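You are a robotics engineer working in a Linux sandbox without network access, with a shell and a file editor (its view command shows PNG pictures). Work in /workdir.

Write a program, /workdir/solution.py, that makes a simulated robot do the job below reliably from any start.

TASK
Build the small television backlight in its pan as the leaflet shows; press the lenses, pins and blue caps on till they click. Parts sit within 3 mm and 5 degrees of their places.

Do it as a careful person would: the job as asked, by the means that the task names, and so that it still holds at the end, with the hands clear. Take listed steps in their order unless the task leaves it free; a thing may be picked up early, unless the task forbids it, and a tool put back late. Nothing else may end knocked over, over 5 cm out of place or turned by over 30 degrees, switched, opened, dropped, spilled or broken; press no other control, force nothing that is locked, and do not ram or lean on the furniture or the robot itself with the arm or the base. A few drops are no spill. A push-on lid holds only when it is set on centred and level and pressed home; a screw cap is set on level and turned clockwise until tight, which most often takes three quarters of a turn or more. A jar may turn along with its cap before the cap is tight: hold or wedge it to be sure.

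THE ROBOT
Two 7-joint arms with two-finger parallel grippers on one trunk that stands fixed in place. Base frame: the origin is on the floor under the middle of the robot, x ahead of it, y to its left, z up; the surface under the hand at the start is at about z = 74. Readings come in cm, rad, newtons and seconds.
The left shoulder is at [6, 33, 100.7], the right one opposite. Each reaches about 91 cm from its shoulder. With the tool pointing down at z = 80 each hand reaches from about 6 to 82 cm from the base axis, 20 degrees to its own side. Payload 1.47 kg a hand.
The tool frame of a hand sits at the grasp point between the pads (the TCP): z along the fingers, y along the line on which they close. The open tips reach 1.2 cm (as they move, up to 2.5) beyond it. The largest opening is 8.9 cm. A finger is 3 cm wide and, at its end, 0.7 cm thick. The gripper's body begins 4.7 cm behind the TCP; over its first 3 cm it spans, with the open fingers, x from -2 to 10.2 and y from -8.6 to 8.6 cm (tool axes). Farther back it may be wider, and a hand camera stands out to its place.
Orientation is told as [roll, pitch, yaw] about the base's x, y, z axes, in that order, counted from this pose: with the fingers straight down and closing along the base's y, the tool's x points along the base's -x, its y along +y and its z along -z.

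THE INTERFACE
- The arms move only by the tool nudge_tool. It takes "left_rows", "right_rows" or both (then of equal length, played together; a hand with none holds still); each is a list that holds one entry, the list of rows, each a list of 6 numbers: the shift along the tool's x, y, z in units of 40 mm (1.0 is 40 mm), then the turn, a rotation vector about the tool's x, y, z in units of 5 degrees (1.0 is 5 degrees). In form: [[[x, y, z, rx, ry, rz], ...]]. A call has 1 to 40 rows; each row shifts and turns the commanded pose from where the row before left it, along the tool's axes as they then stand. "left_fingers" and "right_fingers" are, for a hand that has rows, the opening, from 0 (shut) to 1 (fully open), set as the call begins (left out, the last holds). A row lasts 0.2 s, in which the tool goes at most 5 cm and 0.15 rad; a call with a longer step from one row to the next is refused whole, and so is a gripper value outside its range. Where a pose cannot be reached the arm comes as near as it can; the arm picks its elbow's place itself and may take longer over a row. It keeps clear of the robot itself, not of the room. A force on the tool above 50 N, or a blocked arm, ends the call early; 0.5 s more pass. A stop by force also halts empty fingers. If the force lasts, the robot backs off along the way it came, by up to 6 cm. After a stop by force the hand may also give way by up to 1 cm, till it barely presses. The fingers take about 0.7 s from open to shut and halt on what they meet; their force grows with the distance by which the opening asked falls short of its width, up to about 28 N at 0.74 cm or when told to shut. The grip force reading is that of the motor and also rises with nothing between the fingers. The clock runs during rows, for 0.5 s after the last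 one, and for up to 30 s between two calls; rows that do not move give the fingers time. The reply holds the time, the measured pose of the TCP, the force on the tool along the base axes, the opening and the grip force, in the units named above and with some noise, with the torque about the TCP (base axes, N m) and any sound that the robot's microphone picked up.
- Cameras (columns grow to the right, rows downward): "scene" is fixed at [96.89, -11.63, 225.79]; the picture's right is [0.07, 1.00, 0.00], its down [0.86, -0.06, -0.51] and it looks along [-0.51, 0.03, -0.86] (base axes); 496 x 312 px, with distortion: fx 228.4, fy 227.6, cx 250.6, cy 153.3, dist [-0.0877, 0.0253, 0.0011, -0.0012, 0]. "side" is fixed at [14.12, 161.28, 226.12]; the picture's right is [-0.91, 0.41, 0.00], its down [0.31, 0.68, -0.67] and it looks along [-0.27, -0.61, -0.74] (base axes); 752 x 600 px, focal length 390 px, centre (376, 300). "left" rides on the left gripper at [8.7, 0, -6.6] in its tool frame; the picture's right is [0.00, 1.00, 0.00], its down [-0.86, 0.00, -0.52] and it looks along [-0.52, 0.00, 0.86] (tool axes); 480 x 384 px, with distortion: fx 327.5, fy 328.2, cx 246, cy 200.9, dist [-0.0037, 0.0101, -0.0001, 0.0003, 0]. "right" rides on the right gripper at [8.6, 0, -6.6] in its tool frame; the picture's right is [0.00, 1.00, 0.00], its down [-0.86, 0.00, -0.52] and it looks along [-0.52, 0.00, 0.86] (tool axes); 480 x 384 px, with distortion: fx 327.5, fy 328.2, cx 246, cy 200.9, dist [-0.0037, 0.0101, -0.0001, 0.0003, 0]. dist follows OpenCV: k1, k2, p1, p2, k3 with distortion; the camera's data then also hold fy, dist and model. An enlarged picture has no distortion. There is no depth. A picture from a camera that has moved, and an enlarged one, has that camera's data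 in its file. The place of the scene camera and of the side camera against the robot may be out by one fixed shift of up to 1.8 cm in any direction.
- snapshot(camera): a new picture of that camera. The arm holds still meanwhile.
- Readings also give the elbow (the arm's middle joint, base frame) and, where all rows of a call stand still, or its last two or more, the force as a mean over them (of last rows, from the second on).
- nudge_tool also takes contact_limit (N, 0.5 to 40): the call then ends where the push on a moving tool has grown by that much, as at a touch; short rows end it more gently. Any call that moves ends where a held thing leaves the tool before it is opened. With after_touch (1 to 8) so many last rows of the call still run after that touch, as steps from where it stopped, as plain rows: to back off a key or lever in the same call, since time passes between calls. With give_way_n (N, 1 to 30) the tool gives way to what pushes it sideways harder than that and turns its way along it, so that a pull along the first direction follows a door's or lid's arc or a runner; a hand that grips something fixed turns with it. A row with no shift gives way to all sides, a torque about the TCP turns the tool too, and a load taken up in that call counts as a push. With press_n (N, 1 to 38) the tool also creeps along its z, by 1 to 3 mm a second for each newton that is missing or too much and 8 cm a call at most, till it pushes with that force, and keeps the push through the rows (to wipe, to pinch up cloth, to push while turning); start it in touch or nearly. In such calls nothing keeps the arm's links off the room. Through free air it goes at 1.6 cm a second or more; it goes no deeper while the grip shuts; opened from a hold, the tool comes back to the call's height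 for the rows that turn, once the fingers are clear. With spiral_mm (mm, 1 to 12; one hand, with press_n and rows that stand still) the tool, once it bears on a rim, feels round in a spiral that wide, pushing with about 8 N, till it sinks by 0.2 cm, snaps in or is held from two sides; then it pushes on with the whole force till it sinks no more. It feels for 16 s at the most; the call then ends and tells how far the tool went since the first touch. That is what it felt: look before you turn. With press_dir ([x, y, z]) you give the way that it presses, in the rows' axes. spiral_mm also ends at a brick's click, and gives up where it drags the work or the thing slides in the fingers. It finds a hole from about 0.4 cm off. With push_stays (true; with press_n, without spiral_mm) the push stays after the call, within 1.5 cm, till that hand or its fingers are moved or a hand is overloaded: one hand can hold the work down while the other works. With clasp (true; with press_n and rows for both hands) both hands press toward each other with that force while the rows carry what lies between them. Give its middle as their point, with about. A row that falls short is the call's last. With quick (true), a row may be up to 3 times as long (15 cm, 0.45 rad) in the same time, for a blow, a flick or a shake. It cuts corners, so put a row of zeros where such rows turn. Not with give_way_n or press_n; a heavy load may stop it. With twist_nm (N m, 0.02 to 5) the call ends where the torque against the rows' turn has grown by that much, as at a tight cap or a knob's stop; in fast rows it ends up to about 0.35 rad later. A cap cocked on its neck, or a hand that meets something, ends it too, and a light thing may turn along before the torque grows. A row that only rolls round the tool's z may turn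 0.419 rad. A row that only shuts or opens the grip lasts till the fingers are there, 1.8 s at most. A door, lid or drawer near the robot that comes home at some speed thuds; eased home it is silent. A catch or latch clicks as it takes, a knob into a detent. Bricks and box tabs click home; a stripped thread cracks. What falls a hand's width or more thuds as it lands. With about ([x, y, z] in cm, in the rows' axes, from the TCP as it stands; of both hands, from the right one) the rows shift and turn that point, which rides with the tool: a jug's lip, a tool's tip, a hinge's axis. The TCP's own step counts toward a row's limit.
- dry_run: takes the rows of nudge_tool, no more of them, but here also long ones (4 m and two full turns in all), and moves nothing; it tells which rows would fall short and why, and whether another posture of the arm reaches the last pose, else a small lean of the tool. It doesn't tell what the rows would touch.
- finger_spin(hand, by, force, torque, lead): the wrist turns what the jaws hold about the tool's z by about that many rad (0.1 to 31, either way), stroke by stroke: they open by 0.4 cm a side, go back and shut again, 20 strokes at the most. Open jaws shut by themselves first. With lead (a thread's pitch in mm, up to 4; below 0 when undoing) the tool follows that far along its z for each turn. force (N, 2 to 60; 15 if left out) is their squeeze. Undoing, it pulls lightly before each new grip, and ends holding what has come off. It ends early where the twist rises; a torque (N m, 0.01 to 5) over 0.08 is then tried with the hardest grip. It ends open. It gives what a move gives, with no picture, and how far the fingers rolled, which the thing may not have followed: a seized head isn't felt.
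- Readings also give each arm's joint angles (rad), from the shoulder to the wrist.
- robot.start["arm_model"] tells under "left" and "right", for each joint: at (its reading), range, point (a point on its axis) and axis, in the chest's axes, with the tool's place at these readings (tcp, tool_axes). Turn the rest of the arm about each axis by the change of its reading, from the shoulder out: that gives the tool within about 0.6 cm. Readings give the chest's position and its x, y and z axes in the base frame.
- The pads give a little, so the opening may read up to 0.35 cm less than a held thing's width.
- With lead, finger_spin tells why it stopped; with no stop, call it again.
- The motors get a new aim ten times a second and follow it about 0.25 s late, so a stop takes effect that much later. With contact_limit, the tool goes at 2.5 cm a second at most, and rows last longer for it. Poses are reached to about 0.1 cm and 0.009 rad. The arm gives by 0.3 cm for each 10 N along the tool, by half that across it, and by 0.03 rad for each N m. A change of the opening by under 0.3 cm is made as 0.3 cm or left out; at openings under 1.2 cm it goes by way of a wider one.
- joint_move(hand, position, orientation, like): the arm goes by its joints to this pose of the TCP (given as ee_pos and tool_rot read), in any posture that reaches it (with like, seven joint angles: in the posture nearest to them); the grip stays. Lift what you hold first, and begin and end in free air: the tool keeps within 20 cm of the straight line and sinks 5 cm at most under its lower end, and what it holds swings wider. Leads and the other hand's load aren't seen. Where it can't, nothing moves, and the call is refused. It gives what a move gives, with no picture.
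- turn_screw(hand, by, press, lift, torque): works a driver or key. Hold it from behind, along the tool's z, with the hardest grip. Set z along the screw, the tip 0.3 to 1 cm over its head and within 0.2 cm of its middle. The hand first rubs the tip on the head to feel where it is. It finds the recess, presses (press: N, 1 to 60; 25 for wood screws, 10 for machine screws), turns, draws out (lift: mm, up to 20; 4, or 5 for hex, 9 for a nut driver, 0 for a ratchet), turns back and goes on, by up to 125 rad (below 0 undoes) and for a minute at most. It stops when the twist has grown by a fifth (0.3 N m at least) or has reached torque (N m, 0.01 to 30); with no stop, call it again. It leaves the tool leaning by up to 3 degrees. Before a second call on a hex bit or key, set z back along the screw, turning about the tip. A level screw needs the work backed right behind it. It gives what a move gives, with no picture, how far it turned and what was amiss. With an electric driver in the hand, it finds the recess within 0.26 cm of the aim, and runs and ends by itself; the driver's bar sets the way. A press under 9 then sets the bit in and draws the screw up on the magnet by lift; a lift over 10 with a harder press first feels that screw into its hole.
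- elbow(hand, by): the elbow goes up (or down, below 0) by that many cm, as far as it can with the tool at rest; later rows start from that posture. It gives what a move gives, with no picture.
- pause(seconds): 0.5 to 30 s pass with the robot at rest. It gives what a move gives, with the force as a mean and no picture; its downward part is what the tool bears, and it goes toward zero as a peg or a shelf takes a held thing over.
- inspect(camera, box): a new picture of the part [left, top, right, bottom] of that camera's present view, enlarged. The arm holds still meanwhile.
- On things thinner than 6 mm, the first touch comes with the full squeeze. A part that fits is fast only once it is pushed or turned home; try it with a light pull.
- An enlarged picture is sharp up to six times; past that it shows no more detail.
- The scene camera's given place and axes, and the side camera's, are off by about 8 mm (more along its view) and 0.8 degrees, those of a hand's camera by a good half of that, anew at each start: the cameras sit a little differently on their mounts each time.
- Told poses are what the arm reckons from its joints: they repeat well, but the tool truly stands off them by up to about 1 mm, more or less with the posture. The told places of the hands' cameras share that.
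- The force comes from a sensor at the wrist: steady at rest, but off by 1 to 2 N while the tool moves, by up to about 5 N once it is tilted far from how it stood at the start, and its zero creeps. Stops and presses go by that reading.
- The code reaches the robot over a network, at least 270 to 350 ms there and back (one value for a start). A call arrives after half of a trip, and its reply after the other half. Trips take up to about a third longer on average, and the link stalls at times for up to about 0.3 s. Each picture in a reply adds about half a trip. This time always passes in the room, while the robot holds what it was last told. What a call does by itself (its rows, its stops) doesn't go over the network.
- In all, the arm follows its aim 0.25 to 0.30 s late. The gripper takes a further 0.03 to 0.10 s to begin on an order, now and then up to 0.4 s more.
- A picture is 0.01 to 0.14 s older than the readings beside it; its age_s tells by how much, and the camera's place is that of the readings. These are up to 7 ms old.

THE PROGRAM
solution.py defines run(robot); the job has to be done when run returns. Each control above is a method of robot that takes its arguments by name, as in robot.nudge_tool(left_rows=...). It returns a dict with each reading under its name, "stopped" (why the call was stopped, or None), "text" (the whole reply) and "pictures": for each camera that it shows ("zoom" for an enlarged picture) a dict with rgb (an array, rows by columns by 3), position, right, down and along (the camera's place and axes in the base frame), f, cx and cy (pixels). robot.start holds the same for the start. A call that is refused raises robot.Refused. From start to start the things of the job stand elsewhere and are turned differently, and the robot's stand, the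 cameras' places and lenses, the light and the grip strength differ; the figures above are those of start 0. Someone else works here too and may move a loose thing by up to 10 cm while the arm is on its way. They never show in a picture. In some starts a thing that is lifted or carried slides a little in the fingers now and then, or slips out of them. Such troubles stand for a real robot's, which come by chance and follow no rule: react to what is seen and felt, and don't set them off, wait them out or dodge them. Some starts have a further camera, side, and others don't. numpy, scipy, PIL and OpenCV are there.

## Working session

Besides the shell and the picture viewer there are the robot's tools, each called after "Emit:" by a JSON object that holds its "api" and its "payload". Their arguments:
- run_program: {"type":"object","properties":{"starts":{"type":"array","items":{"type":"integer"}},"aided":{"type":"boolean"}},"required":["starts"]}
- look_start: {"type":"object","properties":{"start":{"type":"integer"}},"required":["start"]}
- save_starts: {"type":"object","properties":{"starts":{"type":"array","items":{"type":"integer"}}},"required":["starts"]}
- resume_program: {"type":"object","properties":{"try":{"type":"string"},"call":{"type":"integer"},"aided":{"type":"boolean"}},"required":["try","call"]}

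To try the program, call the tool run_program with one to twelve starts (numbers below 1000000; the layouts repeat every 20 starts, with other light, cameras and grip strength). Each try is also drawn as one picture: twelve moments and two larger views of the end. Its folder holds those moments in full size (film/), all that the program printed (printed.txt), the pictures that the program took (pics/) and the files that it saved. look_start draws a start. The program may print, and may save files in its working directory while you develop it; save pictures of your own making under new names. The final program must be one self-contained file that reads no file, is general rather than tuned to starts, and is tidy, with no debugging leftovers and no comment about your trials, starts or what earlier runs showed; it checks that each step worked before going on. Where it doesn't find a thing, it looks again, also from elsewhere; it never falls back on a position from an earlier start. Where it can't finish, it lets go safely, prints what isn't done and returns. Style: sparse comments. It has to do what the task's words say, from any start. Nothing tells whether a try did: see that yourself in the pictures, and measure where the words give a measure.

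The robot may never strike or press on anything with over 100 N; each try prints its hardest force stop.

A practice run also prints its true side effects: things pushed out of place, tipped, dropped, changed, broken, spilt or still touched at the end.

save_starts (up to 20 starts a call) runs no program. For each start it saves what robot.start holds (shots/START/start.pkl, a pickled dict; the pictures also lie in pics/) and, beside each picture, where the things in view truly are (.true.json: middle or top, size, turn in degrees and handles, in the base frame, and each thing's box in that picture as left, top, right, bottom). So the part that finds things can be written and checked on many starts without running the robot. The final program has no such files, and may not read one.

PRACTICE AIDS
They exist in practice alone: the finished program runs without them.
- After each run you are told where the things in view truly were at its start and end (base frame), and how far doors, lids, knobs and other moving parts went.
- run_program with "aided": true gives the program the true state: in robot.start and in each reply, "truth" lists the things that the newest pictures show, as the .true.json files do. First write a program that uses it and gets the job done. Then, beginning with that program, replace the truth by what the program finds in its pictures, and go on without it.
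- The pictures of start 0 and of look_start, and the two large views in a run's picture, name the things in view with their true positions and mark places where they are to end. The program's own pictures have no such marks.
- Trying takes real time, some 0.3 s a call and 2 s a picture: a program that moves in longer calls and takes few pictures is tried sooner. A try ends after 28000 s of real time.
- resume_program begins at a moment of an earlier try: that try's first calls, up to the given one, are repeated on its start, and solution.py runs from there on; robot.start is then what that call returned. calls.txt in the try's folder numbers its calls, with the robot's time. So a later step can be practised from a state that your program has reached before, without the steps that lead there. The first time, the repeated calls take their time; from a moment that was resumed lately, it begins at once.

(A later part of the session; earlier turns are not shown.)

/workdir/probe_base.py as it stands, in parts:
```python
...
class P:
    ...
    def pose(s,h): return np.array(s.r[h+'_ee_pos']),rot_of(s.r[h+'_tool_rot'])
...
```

```bash
cd /workdir; mkdir -p src dev
cat > src/10_geometry.py <<'EOF'
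"""Builds the small television backlight: strips, lenses, reflector, pins, diffuser, frame, caps."""
import cv2
import numpy as np
from scipy.optimize import least_squares
from scipy.spatial.transform import Rotation

UP = np.array([0.0, 0.0, 1.0])
EX, EY = np.array([1.0, 0.0, 0.0]), np.array([0.0, 1.0, 0.0])


def vec(*a):
    return np.array(a, float)


def unit(v):
    return v / (np.linalg.norm(v, axis=-1, keepdims=True) + 1e-12)


def norm(v):
    return float(np.linalg.norm(v))


def turn(rotvec):
    return cv2.Rodrigues(np.asarray(rotvec, float))[0]


def rotvec_of(rot):
    return Rotation.from_matrix(rot).as_rotvec()


def rot_x(deg):
    return turn(EX * np.radians(deg))


def rot_y(deg):
    return turn(EY * np.radians(deg))


def rot_z(deg):
    return turn(UP * np.radians(deg))


def wrap(deg, period=360.0):
    return (deg + period / 2) % period - period / 2


def heading(v):
    return float(np.degrees(np.arctan2(v[1], v[0])))


def angle(a, b):
    return float(np.degrees(np.arccos(np.clip(unit(a) @ unit(b), -1, 1))))


def flat(v):
    return vec(v[0], v[1], 0.0)


def aim(az, tilt=0.0, roll=0.0):
    """Tool axes with the camera side facing azimuth az; a positive tilt raises that side."""
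    return rot_z(az) @ np.diag([1.0, -1.0, -1.0]) @ rot_y(tilt) @ rot_x(roll)


def upright(axis):
    """The smallest rotation that takes z to axis."""
    k = np.cross(UP, axis)
    if norm(k) < 1e-6:
        return np.eye(3) if axis[2] > 0 else rot_x(180)
    return turn(unit(k) * np.radians(angle(UP, axis)))


class Pose:
    def __init__(self, p=(0, 0, 0), rot=None):
        self.p = np.array(p, float)
        self.R = np.eye(3) if rot is None else np.array(rot, float)

    def __call__(self, points):
        return np.asarray(points, float) @ self.R.T + self.p

    def __matmul__(self, other):
        return Pose(self(other.p), self.R @ other.R)

    def inv(self):
        return Pose(-self.R.T @ self.p, self.R.T)

    def shifted(self, d):
        return Pose(self.p + d, self.R)

    def stepped(self, x):
        return Pose(self.p + x[:3], turn(x[3:6]) @ self.R)

    @property
    def yaw(self):
        return heading(self.R[:, 0])

    @property
    def axis(self):
        return self.R[:, 2]


def lying(x, y, z, yaw=0.0):
    return Pose((x, y, z), rot_z(yaw))
EOF
cat > dev/data.py <<'EOF'
import pickle, glob, numpy as np
from PIL import Image
def load(start):
    d=glob.glob(f'/workdir/runs/01[012]_start{start}')[0]
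    L=pickle.load(open(d+'/log.pkl','rb'))
    fs=[f for f in sorted(glob.glob(d+'/pics/*.png')) if '/000_' not in f]
    assert len(fs)==len(L['log']),(len(fs),len(L['log']))
    for e,f in zip(L['log'],fs):
        e['pic']['rgb']=np.array(Image.open(f).convert('RGB')); e['file']=f
    return L
def src(*names):
    g={}
    code=''.join(open(f).read()+'\n\n' for f in sorted(glob.glob('/workdir/src/*.py')) if not names or any(n in f for n in names))
    open('/tmp/all_src.py','w').write(code)
    exec(compile(code,'/tmp/all_src.py','exec'),g)
    return g
EOF
cat > dev/mounts.py <<'EOF'
import sys; sys.path.insert(0,'/workdir/dev')
from data import *
globals().update(src())
np.set_printoptions(precision=4,suppress=True,linewidth=170)
for s in (20,21,22,23,24,25):
    L=load(s)
    for h in ('left','right'):
        M=[]
        for e in L['log']:
            if e['h']!=h: continue
            T=Pose(e['pos'],Rotation.from_euler('xyz',e['rot']).as_matrix()@np.diag([-1.,1,-1])); p=e['pic']
            C=Pose(p['position'],np.array([p['right'],p['down'],p['along']]).T)
            m=T.inv()@C; M.append(np.r_[m.p,m.R[:,0],m.R[:,2]])
        p=[e for e in L['log'] if e['h']==h][0]['pic']
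        print(s,h,np.mean(M,0),np.std(M,0).max().round(3),p['f'],p['fy'],p['cx'],p['cy'],p['dist'])
    print([ (e['w'],e['pic']['f'],e['pic']['cx'],e['pic']['cy']) for e in L['log'] if e['tag']=='finger'][:3])
EOF
python3 dev/mounts.py
```

```text
20 left [ 8.6691 -0.0442 -6.5895 -0.0005  1.      0.0005 -0.5159 -0.0007  0.8566] 0.028 327.5 328.2 246.0 200.9 [-0.0037  0.0101 -0.0001  0.0003  0.    ]
20 right [ 8.3381 -0.0222 -6.0829 -0.001   1.     -0.0001 -0.5162 -0.0004  0.8565] 0.023 327.5 328.2 246.0 200.9 [-0.0037  0.0101 -0.0001  0.0003  0.    ]
[(8.9, 327.8, 246.0, 200.1), (4.45, 538.3, 240.0, 83.4), (0.0, 538.3, 240.0, 83.4)]
21 left [ 8.5982 -0.0388 -6.6535 -0.0002  1.     -0.     -0.5184 -0.      0.8551] 0.025 327.5 328.2 246.0 200.9 [-0.0037  0.0101 -0.0001  0.0003  0.    ]
21 right [ 8.6156 -0.0283 -6.6412  0.0001  1.     -0.     -0.518   0.0001  0.8554] 0.03 327.5 328.2 246.0 200.9 [-0.0037  0.0101 -0.0001  0.0003  0.    ]
[(8.88, 327.8, 246.0, 200.1), (4.48, 538.3, 240.0, 83.4), (0.0, 538.3, 240.0, 83.4)]
22 left [ 8.6622  0.0725 -6.6242  0.0001  1.     -0.0003 -0.5162  0.0003  0.8564] 0.016 327.5 328.2 246.0 200.9 [-0.0037  0.0101 -0.0001  0.0003  0.    ]
22 right [ 8.6211 -0.0128 -6.6308  0.0005  1.     -0.0001 -0.5176  0.0003  0.8556] 0.025 327.5 328.2 246.0 200.9 [-0.0037  0.0101 -0.0001  0.0003  0.    ]
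[(8.87, 327.8, 246.0, 200.1), (4.48, 538.3, 240.0, 83.4), (0.0, 538.3, 240.0, 83.4)]
23 left [ 8.6841 -0.0184 -6.5635  0.0015  1.     -0.0003 -0.5164  0.001   0.8564] 0.019 327.5 328.2 246.0 200.9 [-0.0037  0.0101 -0.0001  0.0003  0.    ]
23 right [ 8.6557 -0.0032 -6.6038  0.0011  1.     -0.0004 -0.5162  0.0009  0.8565] 0.024 327.5 328.2 246.0 200.9 [-0.0037  0.0101 -0.0001  0.0003  0.    ]
[(8.87, 327.8, 246.0, 200.1), (4.45, 538.3, 240.0, 83.4), (0.0, 538.3, 240.0, 83.4)]
24 left [ 8.5809 -0.0414 -6.6478  0.      1.     -0.0004 -0.5181  0.0003  0.8553] 0.039 327.5 328.2 246.0 200.9 [-0.0037  0.0101 -0.0001  0.0003  0.    ]
24 right [ 8.6161  0.0009 -6.6421 -0.0003  1.     -0.0004 -0.5175  0.0002  0.8557] 0.025 327.5 328.2 246.0 200.9 [-0.0037  0.0101 -0.0001  0.0003  0.    ]
[(8.87, 327.8, 246.0, 200.1), (4.53, 538.3, 240.0, 83.4), (0.0, 538.3, 240.0, 83.4)]
25 left [ 8.6473  0.088  -6.6056  0.0003  1.      0.0009 -0.5164 -0.0006  0.8563] 0.022 327.5 328.2 246.0 200.9 [-0.0037  0.0101 -0.0001  0.0003  0.    ]
25 right [ 8.6381  0.0569 -6.6163  0.      1.      0.0007 -0.5168 -0.0006  0.8561] 0.037 327.5 328.2 246.0 200.9 [-0.0037  0.0101 -0.0001  0.0003  0.    ]
[(8.89, 327.8, 246.0, 200.1), (4.49, 538.3, 240.0, 83.4), (0.0, 538.3, 240.0, 83.4)]
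```

```bash
cd /workdir && ls -la && cat src/10_geometry.py && cat dev/data.py
```

```text
total 68
drwxr-xr-x  8 agent agent  4096 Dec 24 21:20 .
drwxr-xr-x 22 root  root   4096 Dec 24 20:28 ..
-rw-r--r--  1 agent agent 14805 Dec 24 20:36 alltruth.txt
drwxr-xr-x  2 agent agent  4096 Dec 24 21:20 dev
-rw-r--r--  1 agent agent   724 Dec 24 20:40 mont.py
drwxr-xr-x  2 agent agent  4096 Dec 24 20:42 pics
-rw-r--r--  1 agent agent  2814 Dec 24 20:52 probe_base.py
drwxr-xr-x 31 agent agent  4096 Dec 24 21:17 runs
drwxr-xr-x 22 agent agent  4096 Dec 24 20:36 shots
-rw-r--r--  1 agent agent  4354 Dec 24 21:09 solution.py
drwxr-xr-x  2 agent agent  4096 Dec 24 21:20 src
drwxr-xr-x  3 agent agent  4096 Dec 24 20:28 start0
"""Builds the small television backlight: strips, lenses, reflector, pins, diffuser, frame, caps."""
import cv2
import numpy as np
from scipy.optimize import least_squares
from scipy.spatial.transform import Rotation

UP = np.array([0.0, 0.0, 1.0])
EX, EY = np.array([1.0, 0.0, 0.0]), np.array([0.0, 1.0, 0.0])


def vec(*a):
    return np.array(a, float)


def unit(v):
    return v / (np.linalg.norm(v, axis=-1, keepdims=True) + 1e-12)


def norm(v):
    return float(np.linalg.norm(v))


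def turn(rotvec):
    return cv2.Rodrigues(np.asarray(rotvec, float))[0]


def rotvec_of(rot):
    return Rotation.from_matrix(rot).as_rotvec()


def rot_x(deg):
    return turn(EX * np.radians(deg))


def rot_y(deg):
    return turn(EY * np.radians(deg))


def rot_z(deg):
    return turn(UP * np.radians(deg))


def wrap(deg, period=360.0):
    return (deg + period / 2) % period - period / 2


def heading(v):
    return float(np.degrees(np.arctan2(v[1], v[0])))


def angle(a, b):
    return float(np.degrees(np.arccos(np.clip(unit(a) @ unit(b), -1, 1))))


def flat(v):
    return vec(v[0], v[1], 0.0)


def aim(az, tilt=0.0, roll=0.0):
    """Tool axes with the camera side facing azimuth az; a positive tilt raises that side."""
    return rot_z(az) @ np.diag([1.0, -1.0, -1.0]) @ rot_y(tilt) @ rot_x(roll)


def upright(axis):
    """The smallest rotation that takes z to axis."""
    k = np.cross(UP, axis)
    if norm(k) < 1e-6:
        return np.eye(3) if axis[2] > 0 else rot_x(180)
    return turn(unit(k) * np.radians(angle(UP, axis)))


class Pose:
    def __init__(self, p=(0, 0, 0), rot=None):
        self.p = np.array(p, float)
        self.R = np.eye(3) if rot is None else np.array(rot, float)

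    def __call__(self, points):
        return np.asarray(points, float) @ self.R.T + self.p

    def __matmul__(self, other):
        return Pose(self(other.p), self.R @ other.R)

    def inv(self):
        return Pose(-self.R.T @ self.p, self.R.T)

    def shifted(self, d):
        return Pose(self.p + d, self.R)

    def stepped(self, x):
        return Pose(self.p + x[:3], turn(x[3:6]) @ self.R)

    @property
    def yaw(self):
        return heading(self.R[:, 0])

    @property
    def axis(self):
        return self.R[:, 2]


def lying(x, y, z, yaw=0.0):
    return Pose((x, y, z), rot_z(yaw))
import pickle, glob, numpy as np
from PIL import Image
def load(start):
    d=glob.glob(f'/workdir/runs/01[012]_start{start}')[0]
    L=pickle.load(open(d+'/log.pkl','rb'))
    fs=[f for f in sorted(glob.glob(d+'/pics/*.png')) if '/000_' not in f]
    assert len(fs)==len(L['log']),(len(fs),len(L['log']))
    for e,f in zip(L['log'],fs):
        e['pic']['rgb']=np.array(Image.open(f).convert('RGB')); e['file']=f
    return L
def src(*names):
    g={}
    code=''.join(open(f).read()+'\n\n' for f in sorted(glob.glob('/workdir/src/*.py')) if not names or any(n in f for n in names))
    open('/tmp/all_src.py','w').write(code)
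    exec(compile(code,'/tmp/all_src.py','exec'),g)
    return g
```

```bash
cd /workdir && cat probe_base.py && cat solution.py | tail -80 && ls runs | head -80 && cat dev/mounts.py
```

```text
import numpy as np, pickle, os
from scipy.spatial.transform import Rotation as Rot
np.set_printoptions(precision=3,suppress=True,linewidth=160)
R0=np.diag([-1.,1,-1])
def rot_of(rpy): return Rot.from_euler('xyz',rpy).as_matrix()@R0
def Rz(a): return Rot.from_euler('z',a,degrees=True).as_matrix()
def Ry(a): return Rot.from_euler('y',a,degrees=True).as_matrix()
def Rx(a): return Rot.from_euler('x',a,degrees=True).as_matrix()
def ori(az,tilt=0,roll=0):
    # az: azimuth of the camera side (tool x); tilt>0 lifts the camera side
    return Rz(az)@np.diag([1.,-1,-1])@Ry(tilt)@Rx(roll)
class P:
    def __init__(s,robot):
        s.robot=robot; s.r=robot.start
        s.cmd={h:s.pose(h) for h in ('left','right')}
    def pose(s,h): return np.array(s.r[h+'_ee_pos']),rot_of(s.r[h+'_tool_rot'])
    def go(s,h,p,Rb=None,step=3,hold=0,via=None,quiet=False,**kw):
        p0,Ra=s.cmd[h]
        if Rb is None: Rb=Ra
        p=np.array(p,float)
        rv=Rot.from_matrix(Ra.T@Rb).as_rotvec()
        n=min(40-hold,int(max(1,np.ceil(np.linalg.norm(p-p0)/step),np.ceil(np.linalg.norm(rv)/0.1))))
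        rows=[];R=Ra
        for i in range(n):
            rows.append(list(R.T@(p-p0)/n/4)+list(np.degrees(rv/n)/5))
            R=R@Rot.from_rotvec(rv/n).as_matrix()
        rows+=[[0]*6]*hold
        if 'w' in kw: kw[h+'_fingers']=kw.pop('w')/8.9
        s.r=r=s.robot.nudge_tool(**{h+'_rows':[rows]},**kw)
        s.cmd[h]=(p,Rb)
        pm,Rm=s.pose(h)
        extra=[l for l in r['text'].split('\n') if not any(l.startswith(k) for k in ('time','left_','right_','chest','left joints','right joints'))]
        if not quiet: print(h,pm,'err',pm-p,np.degrees(Rot.from_matrix(Rm@Rb.T).as_rotvec()).round(2),'F',r[h+'_force'],'w',r[h+'_grip_width'],r[h+'_grasp_force'],[e[:60] for e in extra])
        if r['stopped'] or any('reach' in e for e in extra): s.cmd[h]=(pm,Rm)
        return r
    def zoom(s,h,pt,size):
        c,R=s.pose(h); c=c+R@np.array([8.65,0,-6.6])
        d=np.array(pt)-c
        rt=R@[0,1,0]; dn=R@[-.857,0,-.516]; al=R@[-.516,0,.857]
        z=d@al; u=246+327.5*(d@rt)/z; v=201+327.5*(d@dn)/z
        w=max(40,327.5*size/z/2); hh=w*.8
        b=[int(max(0,u-w)),int(max(0,v-hh)),int(min(480,u+w)),int(min(384,v+hh))]
        try: return s.robot.inspect(camera=h,box=b)
        except s.robot.Refused as e: print(e)
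def truth(robot,name,near):
    T=[t for t in robot.start['truth'] if name in t['name']]
    return min(T,key=lambda t:np.linalg.norm(np.array(t['centre'][:2])-near))
def show(r,name):
    print('   TRUTH',[(t['centre'],t['yaw'],t['tilt']) for t in r['truth'] if name in t['name']])
def home(p):
    p.go('right',[50,-25,95],ori(90),quiet=True); p.go('right',[55,-25,90],ori(0),quiet=True)
    p.go('left',[50,25,95],ori(-90),quiet=True); p.go('left',[55,25,90],ori(0),quiet=True)
import numpy as np, pickle, os
from scipy.spatial.transform import Rotation as Rot
np.set_printoptions(precision=3,suppress=True,linewidth=160)
R0=np.diag([-1.,1,-1])
def rot_of(rpy): return Rot.from_euler('xyz',rpy).as_matrix()@R0
def Rz(a): return Rot.from_euler('z',a,degrees=True).as_matrix()
def Ry(a): return Rot.from_euler('y',a,degrees=True).as_matrix()
def Rx(a): return Rot.from_euler('x',a,degrees=True).as_matrix()
def ori(az,tilt=0,roll=0):
    # az: azimuth of the camera side (tool x); tilt>0 lifts the camera side
    return Rz(az)@np.diag([1.,-1,-1])@Ry(tilt)@Rx(roll)
class P:
    def __init__(s,robot):
        s.robot=robot; s.r=robot.start
        s.cmd={h:s.pose(h) for h in ('left','right')}
    def pose(s,h): return np.array(s.r[h+'_ee_pos']),rot_of(s.r[h+'_tool_rot'])
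    def go(s,h,p,Rb=None,step=3,hold=0,via=None,quiet=False,**kw):
        p0,Ra=s.cmd[h]
        if Rb is None: Rb=Ra
        p=np.array(p,float)
        rv=Rot.from_matrix(Ra.T@Rb).as_rotvec()
        n=min(40-hold,int(max(1,np.ceil(np.linalg.norm(p-p0)/step),np.ceil(np.linalg.norm(rv)/0.1))))
        rows=[];R=Ra
        for i in range(n):
            rows.append(list(R.T@(p-p0)/n/4)+list(np.degrees(rv/n)/5))
            R=R@Rot.from_rotvec(rv/n).as_matrix()
        rows+=[[0]*6]*hold
        if 'w' in kw: kw[h+'_fingers']=kw.pop('w')/8.9
        s.r=r=s.robot.nudge_tool(**{h+'_rows':[rows]},**kw)
        s.cmd[h]=(p,Rb)
        pm,Rm=s.pose(h)
        extra=[l for l in r['text'].split('\n') if not any(l.startswith(k) for k in ('time','left_','right_','chest','left joints','right joints'))]
        if not quiet: print(h,pm,'err',pm-p,np.degrees(Rot.from_matrix(Rm@Rb.T).as_rotvec()).round(2),'F',r[h+'_force'],'w',r[h+'_grip_width'],r[h+'_grasp_force'],[e[:60] for e in extra])
        if r['stopped'] or any('reach' in e for e in extra): s.cmd[h]=(pm,Rm)
        return r
    def zoom(s,h,pt,size):
        c,R=s.pose(h); c=c+R@np.array([8.65,0,-6.6])
        d=np.array(pt)-c
        rt=R@[0,1,0]; dn=R@[-.857,0,-.516]; al=R@[-.516,0,.857]
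        z=d@al; u=246+327.5*(d@rt)/z; v=201+327.5*(d@dn)/z
        w=max(40,327.5*size/z/2); hh=w*.8
        b=[int(max(0,u-w)),int(max(0,v-hh)),int(min(480,u+w)),int(min(384,v+hh))]
        try: return s.robot.inspect(camera=h,box=b)
        except s.robot.Refused as e: print(e)
def truth(robot,name,near):
    T=[t for t in robot.start['truth'] if name in t['name']]
    return min(T,key=lambda t:np.linalg.norm(np.array(t['centre'][:2])-near))
def show(r,name):
    print('   TRUTH',[(t['centre'],t['yaw'],t['tilt']) for t in r['truth'] if name in t['name']])
def home(p):
    p.go('right',[50,-25,95],ori(90),quiet=True); p.go('right',[55,-25,90],ori(0),quiet=True)
    p.go('left',[50,25,95],ori(-90),quiet=True); p.go('left',[55,25,90],ori(0),quiet=True)
def run(robot):
    p=P(robot); home(p); T={}; log=[]
    def rec(tag,h,r):
        pic=list(r['pictures'].values())[0]
        log.append(dict(tag=tag,h=h,w=p.r[h+'_grip_width'],pos=p.r[h+'_ee_pos'],rot=p.r[h+'_tool_rot'],q=p.r[h+'_joint angles'],pic={k:v for k,v in pic.items() if k!='rgb'}))
        for t in r['truth']: T[(t['name'],tuple(t['centre']))]=t
    for t in robot.start['truth']: T[(t['name'],tuple(t['centre']))]=t
    for h,pts in (('left',[(48,28,31),(64,28,40),(62,8,40),(48,8,31)]),('right',[(48,-52,31),(63,-52,40),(64,-30,40),(48,-30,31),(48,-8,31),(62,-8,40)])):
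        for x,y,t in pts:
            p.go(h,[x,y,96],ori(0,t),quiet=True,hold=1); rec('survey',h,robot.snapshot(camera=h))
        if h=='left': p.go(h,[52,28,92],quiet=True)
    pan=truth(robot,'pan',[70,-10]); c=np.array(pan['centre']); c[2]=75
    h='right'
    for az,t,d in ((0,31,10),(70,20,12),(120,0,14),(0,10,8),(-70,20,12),(0,50,12)):
        R=ori(az,t); cam=c-R@np.array([-.516,0,.857])*(d+10)-R@np.array([-.857,0,-.516])*(-2)
        p.go(h,cam-R@np.array([8.6,0,-6.6]),R,hold=2,quiet=True); rec('pan',h,robot.snapshot(camera=h))
    for h,pos in (('right',[58,c[1],86]),('left',[55,c[1]+28,86])):
        for w in (8.9,4.5,0):
            p.go(h,pos,ori(0,40),w=w,hold=7,quiet=True); rec('finger',h,robot.inspect(camera=h,box=[0,0,480,384] if w>5 else [100,150,392,384]))
    pickle.dump(dict(log=log,truth=list(T.values()),start={c:{k:v for k,v in q.items() if k!='rgb'} for c,q in robot.start['pictures'].items()}),open('log.pkl','wb'))
002_start0
003_start0
004_start0
005_start0
006_start5
007_start5
008_start5
009_start20
009_start21
010_start20
010_start21
010_start22
010_start23
011_start24
011_start25
011_start26
011_start27
011_start28
011_start29
011_start30
011_start31
012_start32
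012_start33
012_start34
012_start35
012_start36
012_start37
012_start38
012_start39
import sys; sys.path.insert(0,'/workdir/dev')
from data import *
globals().update(src())
np.set_printoptions(precision=4,suppress=True,linewidth=170)
for s in (20,21,22,23,24,25):
    L=load(s)
    for h in ('left','right'):
        M=[]
        for e in L['log']:
            if e['h']!=h: continue
            T=Pose(e['pos'],Rotation.from_euler('xyz',e['rot']).as_matrix()@np.diag([-1.,1,-1])); p=e['pic']
            C=Pose(p['position'],np.array([p['right'],p['down'],p['along']]).T)
            m=T.inv()@C; M.append(np.r_[m.p,m.R[:,0],m.R[:,2]])
        p=[e for e in L['log'] if e['h']==h][0]['pic']
        print(s,h,np.mean(M,0),np.std(M,0).max().round(3),p['f'],p['fy'],p['cx'],p['cy'],p['dist'])
    print([ (e['w'],e['pic']['f'],e['pic']['cx'],e['pic']['cy']) for e in L['log'] if e['tag']=='finger'][:3])
```

View /workdir/start0/pics/000_scene.png

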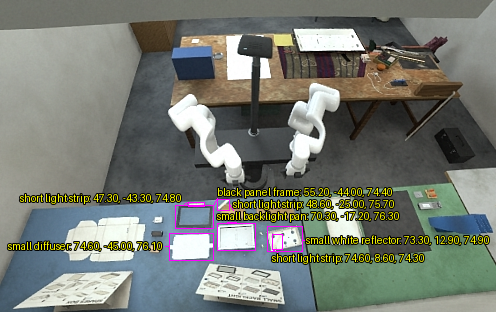

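```bash
cd /workdir && cat alltruth.txt | head -80; ls runs/010_start20/pics; cat shots/0/pics/000_scene.true.json | head -50
```

```text
== 0
   small backlight pan [70.3, -17.2, 76.3] -91.0 0 [74.0, 78.7]
   short light strip [48.6, -25.0, 75.7] 49.0 20 [74.0, 77.5]
   short light strip [47.3, -43.3, 74.8] 4.0 28 [74.0, 75.6]
   short light strip [74.6, 8.6, 74.3] 54.0 0 [74.1, 74.4]
   small white reflector [73.3, 12.9, 74.9] -82.0 0 [74.0, 75.7]
   small diffuser [74.6, -45.0, 76.1] -91.0 0 [76.0, 76.2]
   black panel frame [55.2, -44.0, 74.4] -93.0 0 [74.0, 74.9]
   support pin [76.8, -1.2, 74.5] -139.0 106 [73.4, 75.6]
   support pin [69.2, -1.2, 74.5] 14.0 106 [73.4, 75.6]
   blue push cap [52.4, -5.8, 74.6] -142.0 0 [74.0, 75.2]
   lenses [[53.6, 19.5, 75.8], [53.6, 15.5, 75.8], [53.6, 11.5, 75.8], [58.6, 19.5, 75.8], [58.6, 15.5, 75.8], [58.6, 11.5, 75.8]]
== 1
   small backlight pan [69.3, -16.1, 76.3] 90.0 0 [74.0, 78.7]
   short light strip [72.3, 14.9, 75.2] -35.0 11 [74.1, 76.2]
   short light strip [61.0, 9.1, 75.5] 152.0 15 [74.1, 76.9]
   short light strip [49.5, -19.4, 75.8] -33.0 0 [75.6, 75.9]
   small white reflector [69.0, 13.1, 74.9] 179.0 0 [74.0, 75.7]
   small diffuser [73.1, -48.8, 76.1] -84.0 0 [76.0, 76.2]
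   black panel frame [54.7, -47.7, 74.4] -94.0 0 [74.0, 74.9]
   support pin [59.9, -1.0, 74.5] -132.0 106 [73.4, 75.7]
   support pin [59.3, 21.5, 74.5] 159.0 106 [73.3, 75.8]
   blue push cap [44.1, -6.6, 74.6] 28.0 0 [74.0, 75.2]
   lenses [[48.6, 19.5, 75.8], [48.6, 15.5, 75.8], [48.6, 11.5, 75.8], [53.6, 19.5, 75.8], [53.6, 15.5, 75.8], [53.6, 11.5, 75.8]]
== 2
   small backlight pan [70.1, -6.0, 76.3] -90.0 0 [74.0, 78.7]
   short light strip [54.2, -15.1, 75.0] 32.0 0 [74.8, 75.1]
   short light strip [80.0, -9.1, 74.2] -176.0 0 [74.0, 74.3]
   short light strip [53.3, -35.3, 74.8] 91.0 7 [74.0, 75.5]
   small white reflector [76.6, 32.4, 74.9] 87.0 0 [74.0, 75.7]
   small diffuser [77.9, -37.3, 76.1] -83.0 0 [76.0, 76.2]
   black panel frame [56.5, -36.4, 74.4] -93.0 0 [74.0, 74.9]
   support pin [47.0, 1.2, 74.5] 104.0 106 [73.3, 75.8]
   blue push cap [78.4, 10.2, 74.6] -131.0 0 [74.0, 75.2]
   blue push cap [48.6, 18.2, 74.6] 135.0 0 [74.0, 75.2]
   lenses [[53.6, 29.5, 75.8], [53.6, 25.5, 75.8], [53.6, 21.5, 75.8], [58.6, 29.5, 75.8], [58.6, 25.5, 75.8], [58.6, 21.5, 75.8]]
== 3
   small backlight pan [71.7, -7.8, 76.3] -90.0 0 [74.0, 78.7]
   short light strip [53.6, -8.9, 75.6] -109.0 7 [74.8, 76.4]
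   short light strip [57.8, -36.1, 74.2] -6.0 0 [74.0, 74.3]
   short light strip [60.2, -29.3, 74.2] -127.0 0 [74.0, 74.3]
   small white reflector [69.8, 17.1, 74.9] -98.0 0 [74.0, 75.7]
   small diffuser [80.7, -38.1, 76.1] -74.0 0 [76.0, 76.2]
   black panel frame [56.0, -38.0, 74.6] 98.0 1 [74.0, 75.3]
   support pin [48.6, 36.6, 73.5] 146.0 180 [72.4, 74.6]
   support pin [50.1, 13.8, 74.8] 131.0 83 [73.8, 75.7]
   blue push cap [64.7, 30.8, 74.6] 180.0 0 [74.0, 75.2]
   lenses [[53.6, 29.5, 75.8], [53.6, 25.5, 75.8], [53.6, 21.5, 75.8], [58.6, 29.5, 75.8], [58.6, 25.5, 75.8], [58.6, 21.5, 75.8]]
== 4
   small backlight pan [71.3, -10.1, 76.3] -85.0 0 [74.0, 78.7]
   short light strip [66.7, 21.6, 75.6] 145.0 21 [74.1, 77.1]
   short light strip [59.9, -37.2, 74.7] 133.0 7 [74.0, 75.5]
   short light strip [52.7, -24.2, 74.6] 96.0 29 [74.0, 75.2]
   small white reflector [71.8, 17.5, 74.9] -87.0 0 [74.0, 75.8]
   small diffuser [81.3, -36.9, 76.1] -89.0 0 [76.0, 76.2]
   black panel frame [57.9, -42.4, 74.4] -78.0 0 [74.0, 74.9]
   support pin [84.6, -1.6, 74.5] -90.0 106 [73.4, 75.6]
   support pin [48.8, 6.7, 74.5] 113.0 106 [73.3, 75.8]
   blue push cap [84.0, 13.6, 74.6] 170.0 0 [74.0, 75.2]
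   lenses [[53.6, 24.5, 75.8], [53.6, 20.5, 75.8], [53.6, 16.5, 75.8], [58.6, 24.5, 75.8], [58.6, 20.5, 75.8], [58.6, 16.5, 75.8]]
== 5
   small backlight pan [71.8, -12.1, 76.3] -98.0 0 [74.0, 78.7]
   short light strip [57.1, -34.1, 74.2] -9.0 0 [74.0, 74.3]
   short light strip [47.5, -32.5, 74.2] 179.0 0 [74.0, 74.3]
   short light strip [70.4, 13.5, 75.4] -79.0 13 [74.1, 76.7]
   small white reflector [73.5, 17.4, 74.9] -85.0 0 [74.0, 75.7]
   small diffuser [74.5, -42.9, 76.1] -86.0 0 [76.0, 76.2]
   black panel frame [55.8, -38.2, 74.4] -92.0 0 [74.0, 74.9]
   support pin [50.0, 2.7, 74.5] 83.0 106 [73.4, 75.6]
   support pin [48.0, 25.0, 74.5] -129.0 106 [73.3, 75.8]
   blue push cap [63.8, 18.0, 74.6] 173.0 0 [74.0, 75.2]
   lenses [[53.6, 24.5, 75.8], [53.6, 20.5, 75.8], [53.6, 16.5, 75.8], [58.6, 24.5, 75.8], [58.6, 20.5, 75.8], [58.6, 16.5, 75.8]]
== 6
   small backlight pan [69.5, -27.1, 76.3] 92.0 0 [74.0, 78.7]
   short light strip [50.6, -16.8, 74.6] -107.0 13 [74.0, 75.2]
   short light strip [76.4, -5.6, 75.9] -45.0 0 [75.7, 76.1]
   short light strip [47.5, -37.9, 74.2] -171.0 0 [74.0, 74.3]
   small white reflector [73.2, 3.2, 74.9] -95.0 0 [74.0, 75.8]
   small diffuser [74.6, -54.5, 76.1] -90.0 0 [76.0, 76.2]
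   black panel frame [57.0, -59.2, 74.4] -75.0 0 [74.0, 74.9]
000_left.json
000_left.png
000_right.json
000_right.png
000_scene.json
000_scene.png
000_side.json
000_side.png
008_left.json
008_left.png
010_left.json
010_left.png
013_left.json
013_left.png
016_left.json
016_left.png
020_right.json
020_right.png
022_right.json
022_right.png
025_right.json
025_right.png
027_right.json
027_right.png
030_right.json
030_right.png
032_right.json
032_right.png
035_right.json
035_right.png
037_right.json
037_right.png
040_right.json
040_right.png
043_right.json
043_right.png
045_right.json
045_right.png
048_right.json
048_right.png
050_zoom.json
050_zoom.png
053_zoom.json
053_zoom.png
055_zoom.json
055_zoom.png
058_zoom.json
058_zoom.png
060_zoom.json
060_zoom.png
063_zoom.json
063_zoom.png
{"time_s": 0.0, "things": [{"name": "small backlight pan", "centre": [70.3, -17.2, 76.3], "size": [22.6, 14.6, 4.7], "yaw": -91.0, "tilt": 0, "foot_top_z": [74.0, 78.7], "box": [217, 223, 255, 250]}, {"name": "short light strip", "centre": [48.6, -25.0, 75.7], "size": [1.8, 10.2, 0.3], "yaw": 49.0, "tilt": 20, "foot_top_z": [74.0, 77.5], "box": [217, 199, 229, 210]}, {"name": "short light strip", "centre": [47.3, -43.3, 74.8], "size": [1.8, 10.2, 0.3], "yaw": 4.0, "tilt": 28, "foot_top_z": [74.0, 75.6], "box": [188, 202, 204, 206]}, {"name": "short light strip", "centre": [74.6, 8.6, 74.3], "size": [1.8, 10.2, 0.3], "yaw": 54.0, "tilt": 0, "foot_top_z": [74.1, 74.4], "box": [272, 234, 282, 249]}, {"name": "small white reflector", "centre": [73.3, 12.9, 74.9], "size": [19.7, 11.7, 1.8], "yaw": -82.0, "tilt": 0, "foot_top_z": [74.0, 75.7], "box": [267, 226, 302, 251]}, {"name": "small diffuser", "centre": [74.6, -45.0, 76.1], "size": [26.6, 14.2, 0.2], "yaw": -91.0, "tilt": 0, "foot_top_z": [76.0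, 76.2], "box": [169, 233, 213, 260]}, {"name": "black panel frame", "centre": [55.2, -44.0, 74.4], "size": [22.8, 14.8, 0.9], "yaw": -93.0, "tilt": 0, "foot_top_z": [74.0, 74.9], "box": [175, 205, 213, 228]}, {"name": "round lens", "centre": [53.6, 19.5, 75.8], "size": [1.8, 1.8, 0.8], "yaw": -90.0, "tilt": 0, "foot_top_z": [75.4, 76.2]}, {"name": "round lens", "centre": [53.6, 15.5, 75.8], "size": [1.8, 1.8, 0.8], "yaw": -90.0, "tilt": 0, "foot_top_z": [75.4, 76.2]}, {"name": "round lens", "centre": [53.6, 11.5, 75.8], "size": [1.8, 1.8, 0.8], "yaw": -90.0, "tilt": 0, "foot_top_z": [75.4, 76.2]}, {"name": "round lens", "centre": [58.6, 19.5, 75.8], "size": [1.8, 1.8, 0.8], "yaw": -90.0, "tilt": 0, "foot_top_z": [75.4, 76.2]}, {"name": "round lens", "centre": [58.6, 15.5, 75.8], "size": [1.8, 1.8, 0.8], "yaw": -90.0, "tilt": 0, "foot_top_z": [75.4, 76.2]}, {"name": "round lens", "centre": [58.6, 11.5, 75.8], "size": [1.8, 1.8, 0.8], "yaw": -90.0, "tilt": 0, "foot_top_z": [75.4, 76.2]}, {"name": "support pin", "centre": [76.8, -1.2, 74.5], "size": [1.4, 1.4, 2.2], "yaw": -139.0, "tilt": 106, "foot_top_z": [73.4, 75.6]}, {"name": "support pin", "centre": [69.2, -1.2, 74.5], "size": [1.4, 1.4, 2.2], "yaw": 14.0, "tilt": 106, "foot_top_z": [73.4, 75.6]}, {"name": "blue push cap", "centre": [52.4, -5.8, 74.6], "size": [1.3, 1.3, 1.2], "yaw": -142.0, "tilt": 0, "foot_top_z": [74.0, 75.2]}]}
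```

```bash
cd /workdir && mkdir -p out && cat > src/20_view.py <<'EOF'
class View:
    """A picture with its camera; pose maps camera axes (right, down, along) to the base frame."""

    def __init__(self, pic, fix=None):
        self.rgb = np.ascontiguousarray(pic["rgb"][..., :3])
        self.f = vec(pic["f"], pic.get("fy") or pic["f"])
        self.c = vec(pic["cx"], pic["cy"]) - 0.5
        dist = pic.get("dist")
        self.dist = np.zeros(5) if dist is None else np.array(dist, float)
        axes = np.array([pic["right"], pic["down"], pic["along"]], float).T
        self.told = Pose(pic["position"], Rotation.from_matrix(axes).as_matrix())
        self.pose = self.told if fix is None else self.told @ fix
        self.size = vec(self.rgb.shape[1], self.rgb.shape[0])

    def pixels(self, q):
        xy = q[..., :2] / np.maximum(q[..., 2:], 1e-3)
        if self.dist.any():
            k1, k2, p1, p2, _ = self.dist
            x, y = xy[..., 0], xy[..., 1]
            r2 = np.minimum(x * x + y * y, 2.0)
            radial = 1 + k1 * r2 + k2 * r2 * r2
            xy = np.stack([x * radial + 2 * p1 * x * y + p2 * (r2 + 2 * x * x),
                           y * radial + p1 * (r2 + 2 * y * y) + 2 * p2 * x * y], -1)
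        return xy * self.f + self.c

    def project(self, points):
        return self.pixels((np.asarray(points, float) - self.pose.p) @ self.pose.R)

    def rays(self, uv):
        uv = np.asarray(uv, float)
        q = np.concatenate([(uv - self.c) / self.f, np.ones(uv.shape[:-1] + (1,))], -1)
        for _ in range(3 if self.dist.any() else 0):
            q[..., :2] += (uv - self.pixels(q)) / self.f
        return unit(q @ self.pose.R.T)

    def at_height(self, uv, z):
        d = self.rays(uv)
        return self.pose.p + d * ((z - self.pose.p[2]) / np.minimum(d[..., 2:], -1e-3))

    def holds(self, uv, margin=0.0):
        return np.all((uv >= margin) & (uv <= self.size - 1 - margin), axis=-1)
EOF
cat > dev/mosaic.py <<'EOF'
import sys; sys.path.insert(0,'/workdir/dev')
from data import *
globals().update(src())
def mosaic(s,res=0.08,z=74.3):
    L=load(s)
    xs=np.arange(92,38,-res); ys=np.arange(45,-72,-res)
    X,Y=np.meshgrid(xs,ys,indexing='ij'); P=np.stack([X,Y,np.full_like(X,z)],-1)
    out=np.zeros(X.shape+(3,),np.uint8); best=np.full(X.shape,1e9)
    for e in L['log']:
        if e['tag']!='survey': continue
        v=View(e['pic']); uv=v.project(P)
        ok=v.holds(uv,1)&(uv[...,1]<258)&(((P-v.pose.p)@v.pose.axis)>1)
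        d=np.hypot(X-v.pose.p[0],Y-v.pose.p[1]); d[~ok]=1e10
        im=cv2.remap(v.rgb,uv[...,0].astype(np.float32),uv[...,1].astype(np.float32),cv2.INTER_CUBIC)
        m=d<best; out[m]=im[m]; best[m]=d[m]
    return out
if __name__=='__main__':
    for s in range(20,40):
        Image.fromarray(mosaic(s)).save(f'out/mos{s}.png')
EOF
python3 dev/mosaic.py && python3 mont.py out/m.png 1 1 n out/mos20.png out/mos21.png; cat mont.py
```

```text
import sys
from PIL import Image, ImageDraw
def mont(files,out,cols=3,scale=1,rot=False,label=True):
    ims=[Image.open(f).convert('RGB') for f in files]
    if rot: ims=[i.rotate(180) for i in ims]
    W=int(max(i.width for i in ims)*scale);H=int(max(i.height for i in ims)*scale)
    rows=(len(ims)+cols-1)//cols
    o=Image.new('RGB',(W*cols,H*rows))
    for k,(i,f) in enumerate(zip(ims,files)):
        i=i.resize((int(i.width*scale),int(i.height*scale)),Image.LANCZOS)
        if label: ImageDraw.Draw(i).text((3,3),'/'.join(f.split('/')[-3::2]),fill=(255,255,0))
        o.paste(i,((k%cols)*W,(k//cols)*H))
    o.save(out)
if __name__=='__main__':
    a=sys.argv
    mont(a[5:],a[1],int(a[2]),float(a[3]),a[4]=='r')
```

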